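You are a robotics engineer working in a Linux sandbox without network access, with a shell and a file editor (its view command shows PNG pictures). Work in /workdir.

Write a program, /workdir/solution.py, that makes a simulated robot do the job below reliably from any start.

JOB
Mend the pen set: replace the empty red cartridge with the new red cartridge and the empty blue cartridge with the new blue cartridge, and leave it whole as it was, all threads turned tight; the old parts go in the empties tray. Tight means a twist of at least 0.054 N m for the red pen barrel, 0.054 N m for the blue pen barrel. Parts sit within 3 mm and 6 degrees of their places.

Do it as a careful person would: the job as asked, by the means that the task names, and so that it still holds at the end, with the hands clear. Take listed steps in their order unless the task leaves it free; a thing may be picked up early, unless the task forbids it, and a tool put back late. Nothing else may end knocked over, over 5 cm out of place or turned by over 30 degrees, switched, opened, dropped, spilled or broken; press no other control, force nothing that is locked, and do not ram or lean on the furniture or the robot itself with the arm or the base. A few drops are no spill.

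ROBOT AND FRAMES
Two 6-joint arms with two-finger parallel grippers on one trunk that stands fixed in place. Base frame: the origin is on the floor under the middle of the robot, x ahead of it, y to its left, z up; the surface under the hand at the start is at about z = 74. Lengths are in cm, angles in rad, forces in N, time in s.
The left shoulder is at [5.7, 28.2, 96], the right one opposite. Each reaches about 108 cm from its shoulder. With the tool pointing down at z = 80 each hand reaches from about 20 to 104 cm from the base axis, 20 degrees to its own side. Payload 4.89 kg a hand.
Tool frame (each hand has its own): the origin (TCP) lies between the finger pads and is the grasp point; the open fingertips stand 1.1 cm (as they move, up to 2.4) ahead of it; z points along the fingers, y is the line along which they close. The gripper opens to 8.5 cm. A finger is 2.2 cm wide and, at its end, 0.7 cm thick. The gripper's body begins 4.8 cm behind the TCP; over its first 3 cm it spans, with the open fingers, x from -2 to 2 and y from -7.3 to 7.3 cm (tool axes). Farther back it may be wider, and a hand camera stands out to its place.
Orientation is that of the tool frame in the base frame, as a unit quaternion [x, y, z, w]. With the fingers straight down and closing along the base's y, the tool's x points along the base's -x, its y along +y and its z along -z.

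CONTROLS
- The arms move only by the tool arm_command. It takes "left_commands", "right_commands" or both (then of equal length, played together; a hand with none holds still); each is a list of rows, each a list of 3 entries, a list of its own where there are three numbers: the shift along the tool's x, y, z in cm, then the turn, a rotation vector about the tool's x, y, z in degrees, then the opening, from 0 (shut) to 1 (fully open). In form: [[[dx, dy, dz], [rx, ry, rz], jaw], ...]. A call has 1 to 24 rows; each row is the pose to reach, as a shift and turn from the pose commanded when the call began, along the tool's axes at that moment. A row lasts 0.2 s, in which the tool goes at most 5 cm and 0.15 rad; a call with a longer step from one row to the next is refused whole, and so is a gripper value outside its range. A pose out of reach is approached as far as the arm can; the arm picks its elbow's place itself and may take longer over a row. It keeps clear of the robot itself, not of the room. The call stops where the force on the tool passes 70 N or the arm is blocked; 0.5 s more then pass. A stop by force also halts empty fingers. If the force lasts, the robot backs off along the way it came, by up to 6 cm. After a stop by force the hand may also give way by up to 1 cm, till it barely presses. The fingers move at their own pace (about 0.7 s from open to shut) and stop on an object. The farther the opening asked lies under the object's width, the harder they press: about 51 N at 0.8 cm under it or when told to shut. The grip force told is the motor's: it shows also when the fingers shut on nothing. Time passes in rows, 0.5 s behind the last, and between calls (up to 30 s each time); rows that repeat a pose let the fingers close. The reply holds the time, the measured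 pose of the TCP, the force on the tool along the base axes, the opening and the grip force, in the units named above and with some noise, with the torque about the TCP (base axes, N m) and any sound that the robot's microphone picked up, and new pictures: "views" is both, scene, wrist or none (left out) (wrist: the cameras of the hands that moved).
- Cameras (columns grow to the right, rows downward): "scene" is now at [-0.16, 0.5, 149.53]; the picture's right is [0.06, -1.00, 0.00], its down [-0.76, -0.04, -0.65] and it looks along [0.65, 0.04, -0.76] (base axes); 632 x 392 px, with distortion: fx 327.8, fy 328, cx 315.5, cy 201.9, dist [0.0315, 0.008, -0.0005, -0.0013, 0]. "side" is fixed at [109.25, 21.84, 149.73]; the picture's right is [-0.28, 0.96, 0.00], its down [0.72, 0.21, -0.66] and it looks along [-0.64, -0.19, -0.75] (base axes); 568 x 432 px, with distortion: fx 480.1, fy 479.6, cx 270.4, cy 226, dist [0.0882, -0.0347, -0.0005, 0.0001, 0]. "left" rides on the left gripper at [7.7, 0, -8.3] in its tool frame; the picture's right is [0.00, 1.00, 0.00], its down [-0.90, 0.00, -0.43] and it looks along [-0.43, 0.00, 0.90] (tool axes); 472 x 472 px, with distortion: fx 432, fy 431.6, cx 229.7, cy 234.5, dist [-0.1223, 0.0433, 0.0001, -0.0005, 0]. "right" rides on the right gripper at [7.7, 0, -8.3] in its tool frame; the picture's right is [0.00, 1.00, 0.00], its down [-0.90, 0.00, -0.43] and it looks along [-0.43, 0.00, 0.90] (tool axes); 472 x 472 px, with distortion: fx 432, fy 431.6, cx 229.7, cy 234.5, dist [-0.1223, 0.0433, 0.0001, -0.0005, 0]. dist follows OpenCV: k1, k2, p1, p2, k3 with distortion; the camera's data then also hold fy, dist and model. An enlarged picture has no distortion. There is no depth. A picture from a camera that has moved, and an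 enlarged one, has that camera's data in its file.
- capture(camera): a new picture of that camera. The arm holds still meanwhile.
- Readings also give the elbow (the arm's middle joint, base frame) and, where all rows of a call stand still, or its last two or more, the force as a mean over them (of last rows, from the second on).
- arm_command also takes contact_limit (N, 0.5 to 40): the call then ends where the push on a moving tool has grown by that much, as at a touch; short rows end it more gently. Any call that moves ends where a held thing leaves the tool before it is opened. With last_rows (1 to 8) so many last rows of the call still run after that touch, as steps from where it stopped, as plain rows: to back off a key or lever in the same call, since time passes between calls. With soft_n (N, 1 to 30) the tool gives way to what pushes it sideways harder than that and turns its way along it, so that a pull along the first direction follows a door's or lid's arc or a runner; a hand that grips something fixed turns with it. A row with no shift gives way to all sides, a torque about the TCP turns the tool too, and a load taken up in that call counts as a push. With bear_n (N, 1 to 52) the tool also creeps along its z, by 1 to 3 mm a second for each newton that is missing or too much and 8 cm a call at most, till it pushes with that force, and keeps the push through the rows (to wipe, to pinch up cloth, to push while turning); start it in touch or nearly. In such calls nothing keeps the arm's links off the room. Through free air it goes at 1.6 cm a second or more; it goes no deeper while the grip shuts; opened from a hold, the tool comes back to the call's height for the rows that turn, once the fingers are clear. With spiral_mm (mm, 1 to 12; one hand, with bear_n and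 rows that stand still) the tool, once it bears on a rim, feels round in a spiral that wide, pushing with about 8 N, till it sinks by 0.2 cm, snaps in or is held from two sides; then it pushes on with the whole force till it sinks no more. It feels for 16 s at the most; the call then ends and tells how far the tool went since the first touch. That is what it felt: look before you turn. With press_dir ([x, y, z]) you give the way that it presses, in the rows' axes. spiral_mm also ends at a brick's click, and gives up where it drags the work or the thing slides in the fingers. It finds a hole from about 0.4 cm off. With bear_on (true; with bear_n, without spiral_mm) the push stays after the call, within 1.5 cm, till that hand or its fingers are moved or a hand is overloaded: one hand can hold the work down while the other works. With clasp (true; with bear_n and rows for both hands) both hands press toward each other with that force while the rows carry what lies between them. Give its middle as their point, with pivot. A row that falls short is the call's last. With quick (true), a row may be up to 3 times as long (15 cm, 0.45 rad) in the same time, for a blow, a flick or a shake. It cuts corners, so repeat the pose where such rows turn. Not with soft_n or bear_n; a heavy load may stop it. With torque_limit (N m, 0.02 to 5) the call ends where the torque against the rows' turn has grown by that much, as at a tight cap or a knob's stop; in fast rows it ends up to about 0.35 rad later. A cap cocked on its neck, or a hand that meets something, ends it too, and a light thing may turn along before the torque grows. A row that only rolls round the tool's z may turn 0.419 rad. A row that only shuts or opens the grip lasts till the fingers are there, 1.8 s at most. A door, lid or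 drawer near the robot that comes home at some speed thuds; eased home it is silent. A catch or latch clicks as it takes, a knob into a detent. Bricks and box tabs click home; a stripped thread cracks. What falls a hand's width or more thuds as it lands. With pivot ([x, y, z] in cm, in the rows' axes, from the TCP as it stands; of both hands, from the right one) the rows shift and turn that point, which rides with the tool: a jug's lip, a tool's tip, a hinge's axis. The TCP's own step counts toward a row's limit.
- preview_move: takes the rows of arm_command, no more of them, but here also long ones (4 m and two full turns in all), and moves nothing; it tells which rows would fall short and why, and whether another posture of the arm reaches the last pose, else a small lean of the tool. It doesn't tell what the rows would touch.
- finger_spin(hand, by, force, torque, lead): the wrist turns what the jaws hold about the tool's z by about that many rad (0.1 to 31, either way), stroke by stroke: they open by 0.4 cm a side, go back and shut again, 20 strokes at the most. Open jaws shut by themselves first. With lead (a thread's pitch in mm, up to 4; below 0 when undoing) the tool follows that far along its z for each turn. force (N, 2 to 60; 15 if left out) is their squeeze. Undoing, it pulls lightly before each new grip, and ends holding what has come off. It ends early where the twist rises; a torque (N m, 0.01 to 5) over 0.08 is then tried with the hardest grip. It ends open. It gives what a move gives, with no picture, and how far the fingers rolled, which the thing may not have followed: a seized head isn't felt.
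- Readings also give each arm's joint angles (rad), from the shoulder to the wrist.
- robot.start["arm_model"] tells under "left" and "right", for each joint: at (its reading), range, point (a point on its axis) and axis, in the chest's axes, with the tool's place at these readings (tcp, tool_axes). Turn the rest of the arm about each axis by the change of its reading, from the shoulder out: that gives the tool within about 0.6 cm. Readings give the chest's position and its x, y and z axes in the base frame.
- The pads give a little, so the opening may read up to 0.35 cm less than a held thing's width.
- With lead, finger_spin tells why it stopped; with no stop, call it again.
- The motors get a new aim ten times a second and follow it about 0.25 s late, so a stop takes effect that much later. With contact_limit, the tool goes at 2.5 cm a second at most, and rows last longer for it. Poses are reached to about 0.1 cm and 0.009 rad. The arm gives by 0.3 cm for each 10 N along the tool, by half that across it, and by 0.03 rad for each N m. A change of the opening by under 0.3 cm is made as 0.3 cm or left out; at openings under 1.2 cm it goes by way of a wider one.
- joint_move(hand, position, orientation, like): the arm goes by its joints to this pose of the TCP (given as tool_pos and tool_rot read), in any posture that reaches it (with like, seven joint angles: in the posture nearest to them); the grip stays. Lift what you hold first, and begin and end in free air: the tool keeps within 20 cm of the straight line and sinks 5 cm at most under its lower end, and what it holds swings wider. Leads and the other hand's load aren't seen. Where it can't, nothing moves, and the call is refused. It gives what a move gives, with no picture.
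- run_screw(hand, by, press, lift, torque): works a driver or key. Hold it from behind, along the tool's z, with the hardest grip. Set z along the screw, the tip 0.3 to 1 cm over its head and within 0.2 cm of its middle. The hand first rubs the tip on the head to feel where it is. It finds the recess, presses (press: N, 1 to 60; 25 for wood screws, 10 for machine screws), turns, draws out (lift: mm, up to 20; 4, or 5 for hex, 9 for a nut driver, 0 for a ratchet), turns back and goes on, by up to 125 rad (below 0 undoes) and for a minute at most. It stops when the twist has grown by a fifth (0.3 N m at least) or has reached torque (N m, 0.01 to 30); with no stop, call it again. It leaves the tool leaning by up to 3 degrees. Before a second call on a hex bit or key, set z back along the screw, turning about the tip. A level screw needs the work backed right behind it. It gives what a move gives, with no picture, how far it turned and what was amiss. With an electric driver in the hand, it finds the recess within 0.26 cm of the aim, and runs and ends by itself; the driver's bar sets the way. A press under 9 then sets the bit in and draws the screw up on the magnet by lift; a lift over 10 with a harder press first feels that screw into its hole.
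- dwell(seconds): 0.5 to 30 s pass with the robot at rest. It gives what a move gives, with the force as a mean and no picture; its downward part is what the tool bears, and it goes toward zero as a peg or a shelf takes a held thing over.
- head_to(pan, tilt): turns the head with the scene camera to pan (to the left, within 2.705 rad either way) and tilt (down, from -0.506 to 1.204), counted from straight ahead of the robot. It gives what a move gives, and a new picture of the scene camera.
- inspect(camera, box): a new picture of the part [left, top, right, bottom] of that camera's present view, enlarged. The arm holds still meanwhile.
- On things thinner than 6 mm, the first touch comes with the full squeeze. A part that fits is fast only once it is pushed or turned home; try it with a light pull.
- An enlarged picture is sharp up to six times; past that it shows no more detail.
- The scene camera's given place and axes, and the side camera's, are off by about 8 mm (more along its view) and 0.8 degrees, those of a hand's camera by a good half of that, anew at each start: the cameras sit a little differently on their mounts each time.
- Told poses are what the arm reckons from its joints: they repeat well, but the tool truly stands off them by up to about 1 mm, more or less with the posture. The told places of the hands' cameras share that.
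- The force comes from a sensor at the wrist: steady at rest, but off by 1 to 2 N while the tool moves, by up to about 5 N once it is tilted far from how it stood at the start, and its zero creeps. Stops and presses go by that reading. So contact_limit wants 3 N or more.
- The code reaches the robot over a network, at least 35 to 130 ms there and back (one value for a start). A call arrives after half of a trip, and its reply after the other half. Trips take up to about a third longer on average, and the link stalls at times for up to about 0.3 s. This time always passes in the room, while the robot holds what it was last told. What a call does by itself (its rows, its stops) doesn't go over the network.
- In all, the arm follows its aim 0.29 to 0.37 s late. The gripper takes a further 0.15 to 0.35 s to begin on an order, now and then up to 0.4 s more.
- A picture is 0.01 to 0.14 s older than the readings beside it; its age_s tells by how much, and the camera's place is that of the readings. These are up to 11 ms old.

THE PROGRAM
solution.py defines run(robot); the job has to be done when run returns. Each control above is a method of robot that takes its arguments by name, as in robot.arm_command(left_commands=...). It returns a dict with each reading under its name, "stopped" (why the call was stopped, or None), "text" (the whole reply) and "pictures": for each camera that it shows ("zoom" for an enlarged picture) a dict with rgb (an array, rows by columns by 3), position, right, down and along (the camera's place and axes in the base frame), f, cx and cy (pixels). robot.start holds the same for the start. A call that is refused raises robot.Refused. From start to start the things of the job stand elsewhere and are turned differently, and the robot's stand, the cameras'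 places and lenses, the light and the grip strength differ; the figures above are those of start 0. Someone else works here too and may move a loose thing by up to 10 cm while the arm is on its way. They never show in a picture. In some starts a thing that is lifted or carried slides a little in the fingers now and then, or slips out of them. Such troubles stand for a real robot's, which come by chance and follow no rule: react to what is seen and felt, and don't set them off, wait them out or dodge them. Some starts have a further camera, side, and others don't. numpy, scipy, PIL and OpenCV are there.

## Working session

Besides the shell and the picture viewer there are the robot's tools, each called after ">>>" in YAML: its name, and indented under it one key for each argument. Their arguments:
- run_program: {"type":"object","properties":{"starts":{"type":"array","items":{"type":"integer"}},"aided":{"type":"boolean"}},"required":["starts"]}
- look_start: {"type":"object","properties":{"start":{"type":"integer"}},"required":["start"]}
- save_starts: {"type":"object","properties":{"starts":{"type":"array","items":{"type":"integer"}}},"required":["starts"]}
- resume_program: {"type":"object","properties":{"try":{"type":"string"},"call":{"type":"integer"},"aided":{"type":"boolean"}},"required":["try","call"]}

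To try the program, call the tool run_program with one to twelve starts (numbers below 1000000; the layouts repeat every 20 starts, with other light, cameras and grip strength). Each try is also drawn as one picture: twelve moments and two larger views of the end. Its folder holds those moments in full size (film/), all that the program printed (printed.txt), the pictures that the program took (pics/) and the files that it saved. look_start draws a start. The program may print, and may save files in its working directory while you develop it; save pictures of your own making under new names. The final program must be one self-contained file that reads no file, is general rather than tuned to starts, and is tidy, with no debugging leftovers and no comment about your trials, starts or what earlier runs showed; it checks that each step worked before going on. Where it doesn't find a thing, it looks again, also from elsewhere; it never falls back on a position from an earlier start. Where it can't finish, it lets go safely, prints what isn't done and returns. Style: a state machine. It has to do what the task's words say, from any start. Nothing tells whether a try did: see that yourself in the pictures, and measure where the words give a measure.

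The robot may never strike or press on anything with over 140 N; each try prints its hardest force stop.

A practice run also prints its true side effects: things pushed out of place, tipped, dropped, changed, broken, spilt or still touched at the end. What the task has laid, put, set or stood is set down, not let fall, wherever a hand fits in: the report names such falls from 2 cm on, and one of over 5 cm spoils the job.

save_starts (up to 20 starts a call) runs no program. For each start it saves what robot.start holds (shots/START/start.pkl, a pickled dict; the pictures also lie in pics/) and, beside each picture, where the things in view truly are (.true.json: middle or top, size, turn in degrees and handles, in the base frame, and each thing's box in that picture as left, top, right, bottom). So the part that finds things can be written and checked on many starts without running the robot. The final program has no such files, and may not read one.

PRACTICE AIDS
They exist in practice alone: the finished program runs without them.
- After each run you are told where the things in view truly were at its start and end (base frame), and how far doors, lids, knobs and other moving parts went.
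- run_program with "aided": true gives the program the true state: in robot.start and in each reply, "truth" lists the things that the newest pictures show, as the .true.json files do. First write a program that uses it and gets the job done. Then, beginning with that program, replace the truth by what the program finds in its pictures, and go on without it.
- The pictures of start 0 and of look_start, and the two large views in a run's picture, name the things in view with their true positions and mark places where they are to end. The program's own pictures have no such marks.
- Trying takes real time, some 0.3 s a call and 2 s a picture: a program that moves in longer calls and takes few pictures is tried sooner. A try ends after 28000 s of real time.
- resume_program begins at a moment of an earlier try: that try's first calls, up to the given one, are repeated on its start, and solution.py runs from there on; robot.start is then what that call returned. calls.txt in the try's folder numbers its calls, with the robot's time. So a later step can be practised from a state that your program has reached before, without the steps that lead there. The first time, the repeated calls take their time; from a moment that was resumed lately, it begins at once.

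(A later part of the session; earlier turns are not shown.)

View /tmp/trays046.png

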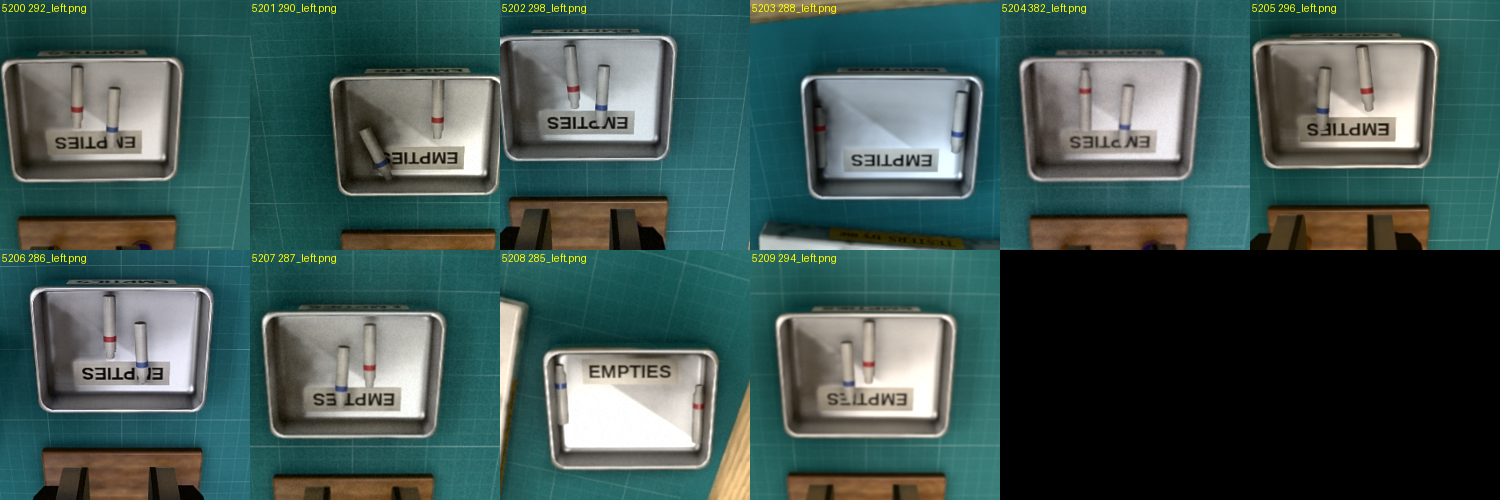

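```bash
cd /workdir && cat trays.py && sed -n 1,700p solution.py
```

```text
"""python3 trays.py 'runs/041*' out.png : the tray as seen after the last discard of each try"""
import sys, glob, json, numpy as np, cv2
from PIL import Image, ImageDraw
import importlib.util
spec = importlib.util.spec_from_file_location('s', 'final_041.py'); m = importlib.util.module_from_spec(spec); sys.modules['s'] = m; spec.loader.exec_module(m)
def view(f):
    p = json.load(open(f[:-4] + '.json')); p['rgb'] = np.array(Image.open(f).convert('RGB')); return m.View(p)
tiles = []
for run in sorted(glob.glob(sys.argv[1])):
    b = m.Bench(); v = view(sorted(glob.glob(run + '/pics/*_scene.png'))[1])
    assert m.find_mat(v, b.mat) and m.find_stand(v, b.stand, b.mat) and all(m.match_block(v, k, b.mat.centre, 32, b.mat, b.others(k)) for k in b.blocks[1:])
    for f in sorted(glob.glob(run + '/pics/*_left.png') + glob.glob(run + '/pics/*_right.png'))[::-1]:
        v = view(f); c = v.project(np.r_[b.tray.centre, 76.0])
        if np.abs(c - (232, 190)).max() < 75 and v.position[2] > 98: break
    im = Image.open(f).convert('RGB').crop((c[0] - 125, c[1] - 125, c[0] + 125, c[1] + 125))
    ImageDraw.Draw(im).text((2, 2), run.split('_start')[1] + ' ' + f.split('/')[-1], fill=(255, 255, 0)); tiles.append(np.array(im.resize((250, 250))))
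while len(tiles) % 6: tiles.append(0 * tiles[0])
Image.fromarray(np.vstack([np.hstack(tiles[i:i + 6]) for i in range(0, len(tiles), 6)])).save(sys.argv[2])
"""Mend a two-pen desk set: swap both ink cartridges and screw the barrels back on.

For each pen, red first, the barrel is unscrewed and stood on a peg of the rest, the
empty cartridge is pulled while the other hand holds the stand down and is laid in the
tray, the new one is pushed home, and the barrel is screwed tight again.

Lengths are in cm, angles in rad, forces in N; positions are in the base frame.
"""
from collections import Counter
from contextlib import suppress
from copy import copy
from dataclasses import dataclass, replace
from enum import Enum, auto
from functools import lru_cache
from itertools import chain, product
from typing import NamedTuple

import cv2
import numpy as np
from scipy.ndimage import gaussian_filter1d
from scipy.optimize import least_squares
from scipy.spatial.transform import Rotation

# Heights.
TABLE = 74.0
MAT_TOP = TABLE + 0.8
STAND_TOP = MAT_TOP + 2.25
FLANGE_TOP = MAT_TOP + 2.55     # the gold ring round the foot of each pen
SOCKET_TOP = MAT_TOP + 5.0      # above it shows the coloured collar of a nib section
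NECK_TOP = MAT_TOP + 6.5        # the threaded neck of a nib section
THREAD_START = MAT_TOP + 6.1    # a barrel's foot, resting loose on its thread
BARREL_SEAT = MAT_TOP + 5.8     # a barrel's foot, screwed home
CARTRIDGE_SEAT = MAT_TOP + 5.3  # a cartridge's nose, pushed home
HOLDER_TOP = MAT_TOP + 1.7
HOLE_FLOOR = MAT_TOP + 0.4
REST_TOP = MAT_TOP + 0.8
PEG_TOP = MAT_TOP + 2.8
TRAY_FLOOR = MAT_TOP + 0.4
TRAY_RIM = MAT_TOP + 2.5
LEAFLET_TOP = MAT_TOP + 26.0
LOOKOUT = MAT_TOP + 18.0        # the TCP's height for a look at what lies below
HIGHEST_CARRY = MAT_TOP + 20.0  # the TCP's height as it takes a barrel over a pen

# Sizes; places on a block are counted along and across it from its middle.
PEN_OFFSET = 4.2
FLANGE_RADIUS = 1.385
FLANGE_THICKNESS = 0.2
COLLAR_RADIUS = 0.775
CARTRIDGE_RADIUS, CARTRIDGE_LENGTH = 0.365, 3.8
CARTRIDGE_PROFILE = ((0.0, 0.35, 0.75, CARTRIDGE_LENGTH), (0.26, 0.26, 0.365, 0.365))
BARREL_PROFILE = ((0.0, 4.0, 6.3, 7.25), (0.775, 0.775, 0.69, 0.45))
TRAY_WALL = 0.45
PEGS = ((-3.0, 0.0), (3.0, 0.0))
HOLES = tuple(product((-4.0, 0.0, 4.0), (-2.2, 2.2)))
LEAFLET_FOOT = 15.0             # the leaflet leans back from this far behind the mat's middle
LEAFLET_SLOPE = 1.9
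TABLE_END = 48.0                # farther than this beside the mat's middle, furniture may stand
THREAD_LEAD = 0.1 / (2 * np.pi)

# The arms and hands.
ARM_LENGTH = 81.7               # upper arm and forearm together
ARM_OFFSET = 13.3               # the wrist stands this far beside their plane
WRIST_LINK = 10.0
HAND_LENGTH = 24.2              # from the wrist to the TCP
EASY_STRETCH, MOST_STRETCH = 0.99, 1.03     # shares of the arm's length, at the highest carry
FULL_OPENING = 8.5
FINGERTIP = 2.4                 # shut fingertips stand this far ahead of the TCP
FINGER_HALF_WIDTH = 1.1
PLAY = 1.0                      # the fingers' opening beyond a part's width, in tight places
SAG, WORST_SAG = 0.8, 3.5       # room for a part that slides: as a rule, and once it seems to have
GIVE = 0.03                     # cm that the arm yields along the tool for each N
WRIST_SWING = 2.9               # the wrist's roll is used this far either way
WIGGLE = 0.6                    # a cartridge is twisted this far either way as it is pulled
ROLLING_STEP = 0.9              # a lying part is rolled this far at a time
MOST_TIP = 0.85                 # the hand leans this far at the most
GRASP_TIPS = (0.0, 0.25, -0.25, 0.5, -0.5, 0.8, -0.8)
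YAWS = np.radians(sorted(range(-130, 131, 10), key=abs))
MOST_ROWS = 24

# Forces and twists (N m).
TOUCH = 4.0
HOLD_DOWN = 35.0
PULLS = np.arange(8.0, 22.0)    # on a cartridge, one after the other till it comes
SNUG_PUSH = 14.0
NIB_PUSH = 28.0
FIRMEST_PUSH = 57.0
TIGHT = 0.1

MOST_STROKES = 8
MOST_TRIES = 10


class Setback(Exception):
    """A step did not work out; it may be tried again."""


def heading(angle):
    return np.array([np.cos(angle), np.sin(angle)])


def bearing(vector):
    return np.arctan2(vector[1], vector[0])


def wrapped(angle, period=2 * np.pi):
    return (angle + period / 2) % period - period / 2


def unit(vectors):
    return vectors / (np.linalg.norm(vectors, axis=-1, keepdims=True) + 1e-9)


def ramp(value, zero, one):
    return np.clip((value - zero) / (one - zero), 0.0, 1.0)


# ---------------------------------------------------------------- pictures

class View:
    """A picture with its camera; mount corrects the camera's told place and turn."""

    def __init__(self, picture, mount=np.zeros(6)):
        self.image = picture["rgb"].astype(np.float32)
        axes = np.array([picture["right"], picture["down"], picture["along"]], float).T
        self.told_axes = Rotation.from_matrix(axes).as_matrix()
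        self.told_position = np.array(picture["position"], float)
        self.focal = np.array([picture["f"], picture.get("fy", picture["f"])])
        self.middle = np.array([picture["cx"], picture["cy"]])
        self.distortion = np.array(picture.get("dist", np.zeros(5)), float)
        self.remount(mount)

    def remount(self, mount):
        self.position = self.told_position + self.told_axes @ mount[:3]
        self.axes = self.told_axes @ Rotation.from_rotvec(mount[3:]).as_matrix()

    def rays(self, points):
        """Directions to the points, in the camera's axes."""
        return (np.asarray(points, float) - self.position) @ self.axes

    def project(self, points):
        rays = self.rays(points)
        depth = np.maximum(rays[..., 2], 1e-3)
        x, y = rays[..., 0] / depth, rays[..., 1] / depth
        k1, k2, p1, p2, k3 = self.distortion
        r2 = np.minimum(x * x + y * y, 2.0)
        gain = 1 + r2 * (k1 + r2 * (k2 + r2 * k3))
        bent = np.stack([x * gain + 2 * p1 * x * y + p2 * (r2 + 2 * x * x),
                         y * gain + 2 * p2 * x * y + p1 * (r2 + 2 * y * y)], -1)
        return bent * self.focal + self.middle

    def sample(self, points, image=None):
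        """The picture's values where a 2-D array of points shows; NaN outside it."""
        pixels = np.clip(self.project(points), -1e4, 1e4).astype(np.float32)
        return cv2.remap(self.image if image is None else image, pixels, None,
                         cv2.INTER_LINEAR, borderValue=(np.nan,) * 4)


def at_height(xy, z):
    return np.concatenate([xy, np.broadcast_to(z, xy.shape[:-1])[..., None]], -1)


def square_grid(centre, half, step):
    offsets = step * np.arange(-round(half / step), round(half / step) + 1)
    return np.stack(np.meshgrid(offsets, offsets, indexing="ij"), -1) + centre


def teal(rgb):
    """How much a colour is the mat's, from 0 to 1."""
    r, g, b = np.moveaxis(rgb, -1, 0)
    return ramp((np.minimum(g, b) - r) / (g + 15), 0.15, 0.3) * ramp(b / (g + 5), 1.35, 1.2)


def warmth(rgb):
    return (rgb[..., 0] - rgb[..., 2]) / (rgb[..., 0] + rgb[..., 2] + 20)


def gold(rgb):
    return (rgb[..., :2].mean(-1) - rgb[..., 2]) / (rgb.mean(-1) + 20)


def tinted(rgb):
    """How far a colour is from grey, from 0 to 1."""
    return np.nan_to_num(ramp(np.ptp(rgb, axis=-1) / (rgb.mean(-1) + 15), 0.35, 0.7))


def ink(rgb, colour):
    """How purely red or blue a colour is; wood, gold and teal come out near 0."""
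    r, g, b = np.moveaxis(rgb, -1, 0)
    if colour == "red":
        return (r - np.maximum(g, b) - 1.5 * np.maximum(g - b, 0)) / (r + 25)
    return (b - np.maximum(g, r) - 0.3 * np.maximum(g - r, 0)) / (b + 25)


def strongest_edges(signal, margin):
    """For each row, the index of its steepest rise and the same to a fraction."""
    slope = gaussian_filter1d(np.nan_to_num(signal), 2.0, axis=1, order=1)
    index = margin + np.argmax(slope[:, margin:-margin], axis=1)
    before, peak, after = (slope[np.arange(len(slope)), index + k] for k in (-1, 0, 1))
    bend = np.minimum(before - 2 * peak + after, -1e-6)
    return index, index + np.clip(0.5 * (before - after) / bend, -1, 1)


def beside(samples, index, offsets):
    """The mean colour of each row at these offsets from its index."""
    return samples[np.arange(len(samples))[:, None], index[:, None] + offsets].mean(1)


# ---------------------------------------------------------------- blocks on the mat

@dataclass(eq=False)
class Block:
    """A flat, oblong thing; yaw is the heading of its long side."""
    name: str
    length: float
    width: float
    top: float
    wooden: bool = False
    on_mat: bool = True
    centre: np.ndarray = None
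    yaw: float = np.pi / 2

    def put(self, centre, yaw):
        self.centre = np.array(centre, float)
        self.yaw += wrapped(yaw - self.yaw, np.pi)

    @property
    def axes(self):
        return np.array([heading(self.yaw), heading(self.yaw + np.pi / 2)])

    def point(self, spot):
        return self.centre + np.asarray(spot, float) @ self.axes

    def spot(self, xy):
        return (xy - self.centre) @ self.axes.T

    def covers(self, xy, margin=0.0):
        half = np.array([self.length, self.width]) / 2 + margin
        return (np.abs(self.spot(xy)) <= half).all(-1)


def find_mat(view, mat):
    """Place the mat on the largest teal patch ahead of the robot, if it has its size."""
    step = 0.5
    grid = square_grid(np.array([70.0, 0.0]), 60.0, step)
    mask = (teal(np.nan_to_num(view.sample(at_height(grid, MAT_TOP)))) > 0.5) & (grid[..., 0] < 110)
    count, labels, stats, _ = cv2.connectedComponentsWithStats(mask.astype(np.uint8))
    if count < 2:
        return False
    patch = grid[labels == 1 + np.argmax(stats[1:, cv2.CC_STAT_AREA])]
    centre, sides, angle = cv2.minAreaRect(patch.astype(np.float32))
    if abs(max(sides) - mat.length) > 7 or abs(min(sides) - mat.width) > 7:
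        return False
    mat.put(centre, np.radians(angle + (90 if sides[0] < sides[1] else 0)))
    return True


def match_block(view, block, around, reach, mat, others):
    """Place a block roughly: where its shape is filled with its tint and ringed by mat."""
    step = 0.5
    grid = square_grid(around, reach + block.length / 2 + 3, step)
    rgb = view.sample(at_height(grid, (block.top + MAT_TOP) / 2))
    tint = ramp(warmth(rgb), 0.03, 0.12) if block.wooden else ramp(warmth(rgb), 0.24, 0.16)
    ground = np.nan_to_num(teal(rgb), nan=0.5).astype(np.float32)
    body = np.nan_to_num((1 - teal(rgb)) * tint, nan=0.5).astype(np.float32)
    taken = np.any([~mat.covers(grid)] + [other.covers(grid, 0.7) for other in others], 0)
    body[taken], ground[taken] = 0.0, 0.7
    cells = square_grid(np.zeros(2), block.length / 2 + 5, step)
    near = np.linalg.norm(grid - around, axis=-1) <= reach
    best = (1.4, None, None)
    for yaw in np.radians(np.arange(0, 180, 4)):
        shape = Block("", block.length, block.width, block.top, centre=np.zeros(2), yaw=yaw)
        inside = shape.covers(cells)
        ring = shape.covers(cells, 2.0) & ~shape.covers(cells, 0.5)
        score = near * sum(cv2.filter2D(image, -1, (kernel / kernel.sum()).astype(np.float32))
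                           for image, kernel in ((body, inside), (ground, ring)))
        peak = np.unravel_index(np.argmax(score), score.shape)
        if score[peak] > best[0]:
            best = (score[peak], grid[peak], yaw)
    if best[1] is not None:
        block.put(*best[1:])
    return best[1] is not None


def find_stand(view, stand, mat):
    """Place the stand roughly, by its pens; its yaw heads from the blue to the red one."""
    grid = square_grid(mat.centre, mat.length / 2, 0.5)
    grid = grid[None, mat.covers(grid, -2.5)]
    feet = []
    for colour in ("red", "blue"):
        column = np.mean([ramp(ink(np.nan_to_num(view.sample(at_height(grid, z))), colour), 0, 0.4)
                          for z in BARREL_SEAT + np.linspace(0.5, 7.0, 10)], 0)
        if column.max() < 0.4:
            return False
        feet.append(grid[column > 0.93 * column.max()].mean(0))
    if abs(np.linalg.norm(feet[0] - feet[1]) - 2 * PEN_OFFSET) > 2.5:
        return False
    stand.centre, stand.yaw = np.mean(feet, 0), bearing(feet[0] - feet[1])
    return True


def outline_edges(view, block, window):
    """Points along a block's outline, their normals, and how far out the teal begins or ends."""
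    spots, normals = [], []
    half = np.array([block.length, block.width]) / 2
    for axis, sign in product((0, 1), (-1, 1)):
        for along in np.arange(0.9 - half[1 - axis], half[1 - axis] - 0.8, 0.25):
            spots.append(np.roll([sign * half[axis], along], axis))
            normals.append(np.roll([sign, 0], axis))
    points, normals = block.point(spots), np.array(normals) @ block.axes
    side_shows = ((view.position[:2] - points) * normals).sum(1) > 0
    floor, outward = (MAT_TOP, 1) if block.on_mat else (TABLE, -1)
    height = np.where(side_shows, floor, block.top)
    step, margin = 0.03, 10
    offsets = step * np.arange(-round(window / step) - margin, round(window / step) + margin + 1)
    lines = points[:, None] + offsets[:, None] * normals[:, None]
    rgb = view.sample(at_height(lines, height[:, None]))
    index, fine = strongest_edges(outward * (teal(rgb) + (rgb @ [-2, 1, 1]) / 200), margin)
    gap = outward * np.arange(5, margin)
    behind = outward * (index[:, None] - np.arange(len(offsets))) >= margin
    found = (np.isfinite(rgb).all((1, 2)) & (teal(beside(rgb, index, gap)) > 0.7)
             & (teal(beside(rgb, index, -gap)) < 0.5) & ((behind & (teal(rgb) > 0.7)).sum(1) < 4))
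    return points[found], normals[found], offsets[0] + step * fine[found]


def fit_outline(view, block):
    """Refine a block's place by three of its sides, or the mat's by one; False if unseen."""
< truncated lines 345-394 >
... centre and the rays to its edge, or None."""
    for window in (0.35, 0.25, 0.15):
        rays = flange_edges(view, centre, window)
        if len(rays) < 25:
            return None
        fit = least_squares(lambda xy: flange_misses(view, rays, xy), centre,
                            loss="cauchy", f_scale=window / 6)
        centre = fit.x
    return (centre, rays) if np.sum(np.abs(fit.fun) < 0.05) >= 25 else None


def fit_stand(view, stand, socket):
    """Refine the stand's place by its outline, then the pen at socket by its flange."""
    outlined = fit_outline(view, stand)
    near, far = fit_flange(view, stand.point(socket)), fit_flange(view, stand.point(-socket))
    if near and far and abs(np.linalg.norm(near[0] - far[0]) - 2 * PEN_OFFSET) < 0.2:
        stand.put(stand.centre, bearing(near[0] - far[0]))
    elif not (outlined and near and np.linalg.norm(near[0] - stand.point(socket)) < 0.35):
        return outlined
    stand.put(near[0] - socket @ stand.axes, stand.yaw)
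    return True


def solve_mount(sightings):
    """A hand camera's mounting error from (view, side, middle, rays) of both flanges."""
    middles = [np.mean([middle for _, s, middle, _ in sightings if s == side], 0)
               for side in (1, -1)]

    def misses(x):
        parts = []
        for view, side, _, rays in sightings:
            view.remount(x[:6])
            parts.append(flange_misses(view, rays, x[6:8] if side > 0 else x[8:10]))
        return np.concatenate(parts)

    def priors(x):
        spacing = np.linalg.norm(x[6:8] - x[8:10]) - 2 * PEN_OFFSET
        return np.r_[x[:3] / (0.4, 0.4, 0.8), x[3:6] / 0.008, spacing / 0.005]

    x = np.r_[np.zeros(6), middles[0], middles[1]]
    weights = 1.0
    for _ in range(4):
        x = least_squares(lambda x: np.r_[misses(x) * weights / 0.08, priors(x)], x,
                          x_scale="jac", max_nfev=8).x
        errors = np.abs(misses(x))
        weights = 1 / np.hypot(1, errors / max(0.03, 3 * np.median(errors)))
    return x[:6], np.median(errors)


# ---------------------------------------------------------------- loose parts

class Place(Enum):
    SEATED = auto()     # screwed or pushed home on its pen
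    PERCHED = auto()    # on its pen, but not fast
    STORED = auto()     # upright in the holder, on the rest or on the mat
    HELD = auto()
    FETCHED = auto()    # held, but to be gripped anew before it can be used
    LOOSE = auto()      # somewhere near its last known place
    DISCARDED = auto()


class Part:
    """A barrel or a cartridge. Counted from its foot, profile gives distances and the radii
    there, coloured the stretch that has the ink's colour, and hang the TCP in an upright grip;
    perch is the height of its foot when it sits loose on its pen."""

    def __init__(self, name, pen, profile, coloured, hang, perch):
        self.name, self.pen = name, pen
        self.profile, self.coloured, self.hang, self.perch = profile, coloured, hang, perch
        self.length, self.radius = map(max, profile)
        self.opening = 2 * self.radius + 1.3    # fingers this far apart go round it freely
        self.place = self.base = self.spot = self.foot = self.last_seen = None

    def put(self, place, base=None, spot=None, foot=None):
        self.place, self.base, self.spot, self.foot = place, base, spot, foot

    def lose(self, xy):
        self.put(Place.LOOSE)
        self.last_seen = xy

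    @property
    def xy(self):
        return self.base.point(self.spot)


class Pen:
    """One pen and the parts that belong to it; socket is its place on the stand."""

    def __init__(self, colour, side, stand, holder):
        self.colour, self.socket = colour, np.array([side * PEN_OFFSET, 0.0])
        self.barrel = Part(f"{colour} barrel", self, BARREL_PROFILE, (0.5, 7.1), 4.4, THREAD_START)
        self.empty, self.new = (
            Part(f"{kind} {colour} cartridge", self, CARTRIDGE_PROFILE, coloured, 4.0,
                 CARTRIDGE_SEAT + 0.2)
            for kind, coloured in (("empty", (1.1, 1.3)), ("new", (0.1, 3.7))))
        self.barrel.put(Place.SEATED, stand, self.socket, BARREL_SEAT)
        self.empty.put(Place.SEATED, stand, self.socket, CARTRIDGE_SEAT)
        self.new.put(Place.STORED, holder, None, HOLE_FLOOR)
        self.turned = 0.0                   # how far the barrel has been screwed back on
        self.tightness = 0.0                # the twist with which that ended


def inked(view, colour, xy, radius, low, high):
    """How strongly a colour shows where an upright round thing would be, between two heights."""
    ring = np.vstack([np.zeros(2), radius * heading(np.arange(6) * np.pi / 3).T])
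    heights = np.linspace(low, high, 10)
    rgb = view.sample(at_height(np.tile(xy + ring, (len(heights), 1, 1)), heights[:, None]))
    return np.percentile(ink(np.nan_to_num(rgb), colour), 80)


def shows_band(view, tray, colour):
    """Whether a speck of colour, as of an empty cartridge's band, stands out in the tray."""
    grid = square_grid(tray.centre, tray.length / 2, 0.1)
    rgb = view.sample(at_height(grid[None, tray.covers(grid, -TRAY_WALL)], TRAY_RIM))
    return np.ptp(np.percentile(ink(np.nan_to_num(rgb), colour), (90, 99.9))) > 0.14


# ---------------------------------------------------------------- arms

@dataclass(eq=False)
class Pose:
    """A hand's pose. At yaw 0 its camera is on the robot's side; lean points the way
    that the wrist leans out from above the fingers and is as long as that angle."""
    xy: np.ndarray
    z: float
    yaw: float = 0.0
    lean: np.ndarray = (0.0, 0.0)

    @property
    def position(self):
        return np.r_[self.xy, self.z]

    @property
    def rotation(self):
        return (Rotation.from_rotvec([-self.lean[1], self.lean[0], 0.0])
                * Rotation.from_rotvec([0.0, 0.0, self.yaw]) * Rotation.from_quat([0, 1, 0, 0]))

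    def at(self, z):
        return replace(self, z=z)

    def shifted(self, shift):
        return replace(self, xy=self.xy + shift[:2], z=self.z + shift[2])

    def backed(self, distance):
        """Drawn back along the fingers."""
        return self.shifted(self.rotation.apply([0.0, 0.0, -distance]))

    def gap(self, other):
        """How far another pose is off, a turn counted at 10 cm from the TCP."""
        return np.linalg.norm(np.r_[other.position - self.position, 10 * (other.yaw - self.yaw),
                                    10 * np.subtract(other.lean, self.lean)])

    def path_to(self, goal, stride, swing):
        """Poses that lead to the goal in steps of at most stride cm and swing rad."""
        first, last = (np.r_[pose.position, pose.yaw, pose.lean] for pose in (self, goal))
        way = last - first
        steps = max(np.linalg.norm(way[:3]) / stride, (abs(way[3]) + np.hypot(*way[4:])) / swing)
        stops = np.linspace(first, last, int(steps) + 2)[1:]
        return [Pose(stop[:2], stop[2], stop[3], stop[4:]) for stop in stops]


def tipped(xy, z, yaw, tip):
    """A pose that is tipped about the fingers' closing line, the camera rising."""
    return Pose(xy, z, yaw, tip * heading(yaw))


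def fingertip(width):
    """How far the fingertips stand ahead of the TCP at this opening."""
    return np.interp(width, (0.0, 2.5, 4.8, 7.3, FULL_OPENING), (FINGERTIP, 2.35, 2.1, 1.5, 1.1))


@lru_cache
def hand_shape(width):
    """Points that fill a hand at this opening, in the tool's axes."""
    half, knuckle = width / 2, 6.3 + 0.13 * width
    z = np.r_[-30:-12:2.0, -12:-2.5:1.0, -2.0, -1.4, -0.6, 0.2, 1.0, 1.7, FINGERTIP][:, None, None]
    outer = np.interp(z, (-20, -16, -10, -7, -6, -2, -1.4, 1.7, FINGERTIP),
                      np.r_[5.5, 4.2, 4.2, knuckle, knuckle, half + np.r_[3.3, 1.25, 1.25, 0.7]])
    inner = np.where(z > -4.8, half, 0.0)
    x = np.linspace(-1, 1, 7) * np.interp(z, (-20, -16, -10, -8, -4.8, -1.4),
                                          (5.5, 3.8, 3.8, 2.0, 2.0, FINGER_HALF_WIDTH))
    y = inner + (outer - inner) * np.linspace(0, 1, 6)[:, None]
    side = np.stack(np.broadcast_arrays(x, y, np.minimum(z, fingertip(width))), -1).reshape(-1, 3)
    camera = list(product(np.linspace(-5.4, 9.8, 16), (-1.4, 0, 1.4), (-11.6, -8.2)))
    return np.vstack([side, side * (1, -1, 1), camera])


class Arm:
    """One arm with its hand, its camera and the part that it holds."""

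    def __init__(self, robot, name, readings):
        self.robot, self.name, self.readings = robot, name, readings
        self.side = 1 if name == "left" else -1
        model = robot.start["arm_model"][name]
        self.root = readings["chest position"] + np.dot(model["point"][0], readings["chest axes"])
        self.roll_sign = np.sign(model["axis"][6][2])
        self.aim = self.pose        # the pose last commanded
        self.mount = None
        self.opening = FULL_OPENING
        self.load = None
        self.ends = None            # the held part's foot and top, in the tool's axes
        self.span = None            # how wide it is between the fingers
        self.sag = None             # how much lower it may hang

    def reading(self, key):
        return np.array(self.readings[f"{self.name}_{key}"], float)

    @property
    def twist(self):
        """The wrist's roll from the middle of its range, counted like yaw."""
        return self.roll_sign * self.reading("joint angles")[6]

    @property
    def pose(self):
        return self.as_pose(self.reading("tool_pos"), Rotation.from_quat(self.reading("tool_rot")))

    def as_pose(self, position, rotation):
        up = rotation.apply([0.0, 0.0, -1.0])
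        lean = up[:2] / np.sinc(np.arccos(min(up[2], 1.0)) / np.pi)
        yaw = -(Pose(position[:2], position[2], 0.0, lean).rotation.inv() * rotation).as_rotvec()[2]
        return Pose(position[:2], position[2], self.twist + wrapped(yaw - self.twist), lean)

    def shape(self, sagging=True):
        """Points that fill the hand and what it holds, in the tool's axes."""
        if self.load is None:
            return hand_shape(self.opening)
        spokes = self.load.radius * np.vstack([np.eye(3), -np.eye(3)])
        spine = np.linspace(*self.ends, 6) + (0.0, 0.0, sagging * self.sag)
        return np.vstack([hand_shape(round(self.span, 1)), *(spokes + point for point in spine)])

    def load_axis(self, yaw, tip):
        """The way from the held part's foot to its top, with the hand so turned and tipped."""
        return tipped(np.zeros(2), 0.0, yaw, tip).rotation.apply(unit(self.ends[1] - self.ends[0]))

    def resting(self, xy, floor, yaw, tip):
        """The tipped pose that has the held part over xy, and it or the fingers near the floor."""
        pose = tipped(xy, floor + 0.1, yaw, tip)
        return pose.shifted(-np.r_[pose.rotation.apply(self.ends)[:, :2].mean(0),
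                                   pose.rotation.apply(self.shape(sagging=False))[:, 2].min()])

    def posture(self, pose):
        """The share of its length that the arm needs for a pose, and the wrist's roll there."""
        up = pose.rotation.apply([0.0, 0.0, -1.0])
        wrist = pose.position + HAND_LENGTH * up - self.root
        swing = bearing(wrist) + self.side * np.arcsin(ARM_OFFSET / np.hypot(*wrist[:2]))
        plane = np.array([np.r_[heading(swing), 0.0], [0.0, 0.0, 1.0]])
        link = heading(bearing(plane @ up) - np.pi / 2) @ plane
        roll = bearing(-pose.rotation.inv().apply(link))
        return (np.linalg.norm(plane @ (wrist - WRIST_LINK * link)) / ARM_LENGTH,
                pose.yaw - swing + wrapped(roll - pose.yaw + swing))

    def stretch(self, xy):
        return self.posture(Pose(xy, HIGHEST_CARRY))[0]

    def reaches(self, pose, limit=EASY_STRETCH):
        """Whether the hand can take this pose and rise from it."""
        stretch, roll = self.posture(pose.at(HIGHEST_CARRY))
        return stretch < limit and abs(roll) < WRIST_SWING

    def unwound(self, pose):
        """The same pose, with the yaw that keeps the wrist's roll within half a turn."""
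        roll = self.posture(pose)[1]
        return replace(pose, yaw=pose.yaw - roll + wrapped(roll))

    def lookout(self, xy, yaw, rise, slant):
        """A pose that points the hand at a place, leaning toward the shoulder: by slant, or
        more if the place is far."""
        for angle in np.arange(slant, 0.7, 0.1):
            lean = angle * heading(bearing(self.root[:2] - xy))
            pose = Pose(xy, STAND_TOP, yaw, lean).backed(LOOKOUT - STAND_TOP + rise)
            if self.posture(pose)[0] < 0.96:
                break
        return pose

    def send(self, rows, **options):
        """Play rows of (shift, turn), and see that the held part is still there."""
        start, (shift, turn) = self.aim, rows[-1]
        commands = [[np.asarray(row[0], float).tolist(), np.degrees(row[1]).tolist(),
                     self.opening / FULL_OPENING] for row in rows]
        reply = self.robot.arm_command(**{f"{self.name}_commands": commands}, **options)
        self.readings.update(reply)
        if reply["stopped"] or "bear_n" in options:
            self.aim = self.pose
        else:
            self.aim = self.as_pose(start.position + start.rotation.apply(shift),
                                    start.rotation * Rotation.from_rotvec(turn))
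        if self.load is not None:
            self.check_load(start.xy)
        return reply

    def check_load(self, came_from):
        part, width, back = self.load, self.reading("grip_width"), came_from - self.pose.xy
        if width < 0.4 * part.radius:
            self.load = None
            part.lose(self.pose.xy + unit(back) * min(3.0, np.linalg.norm(back)))
            raise Setback(f"the {part.name} slipped from the fingers")
        if width < self.span - 0.08 and self.sag < WORST_SAG:
            self.doubt_grip()
            raise Setback(f"the {part.name} slid in the fingers")

    def doubt_grip(self):
        """Allow for the held part having slid; if it is to be fitted, it needs a new grip."""
        self.sag = WORST_SAG
        if self.load is not None and self.load is not self.load.pen.empty:
            self.load.put(Place.FETCHED)

    def stay(self, rows=3, **options):
        return self.send([(np.zeros(3), np.zeros(3))] * rows, **options)

    def force(self):
        """The steady upward force on the tool."""
        self.stay()
        return self.reading("mean force")[2]

    def follow(self, goal, stride=4.0, **options):
        """Go straight to a pose; False if the robot stopped on the way."""
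        path = self.aim.path_to(goal, stride, 0.12)
        for first in range(0, len(path), MOST_ROWS):
            origin, back = self.aim.position, self.aim.rotation.inv()
            rows = [(back.apply(pose.position - origin), (back * pose.rotation).as_rotvec())
                    for pose in path[first:first + MOST_ROWS]]
            if self.send(rows, **options)["stopped"]:
                return False
        return True
```

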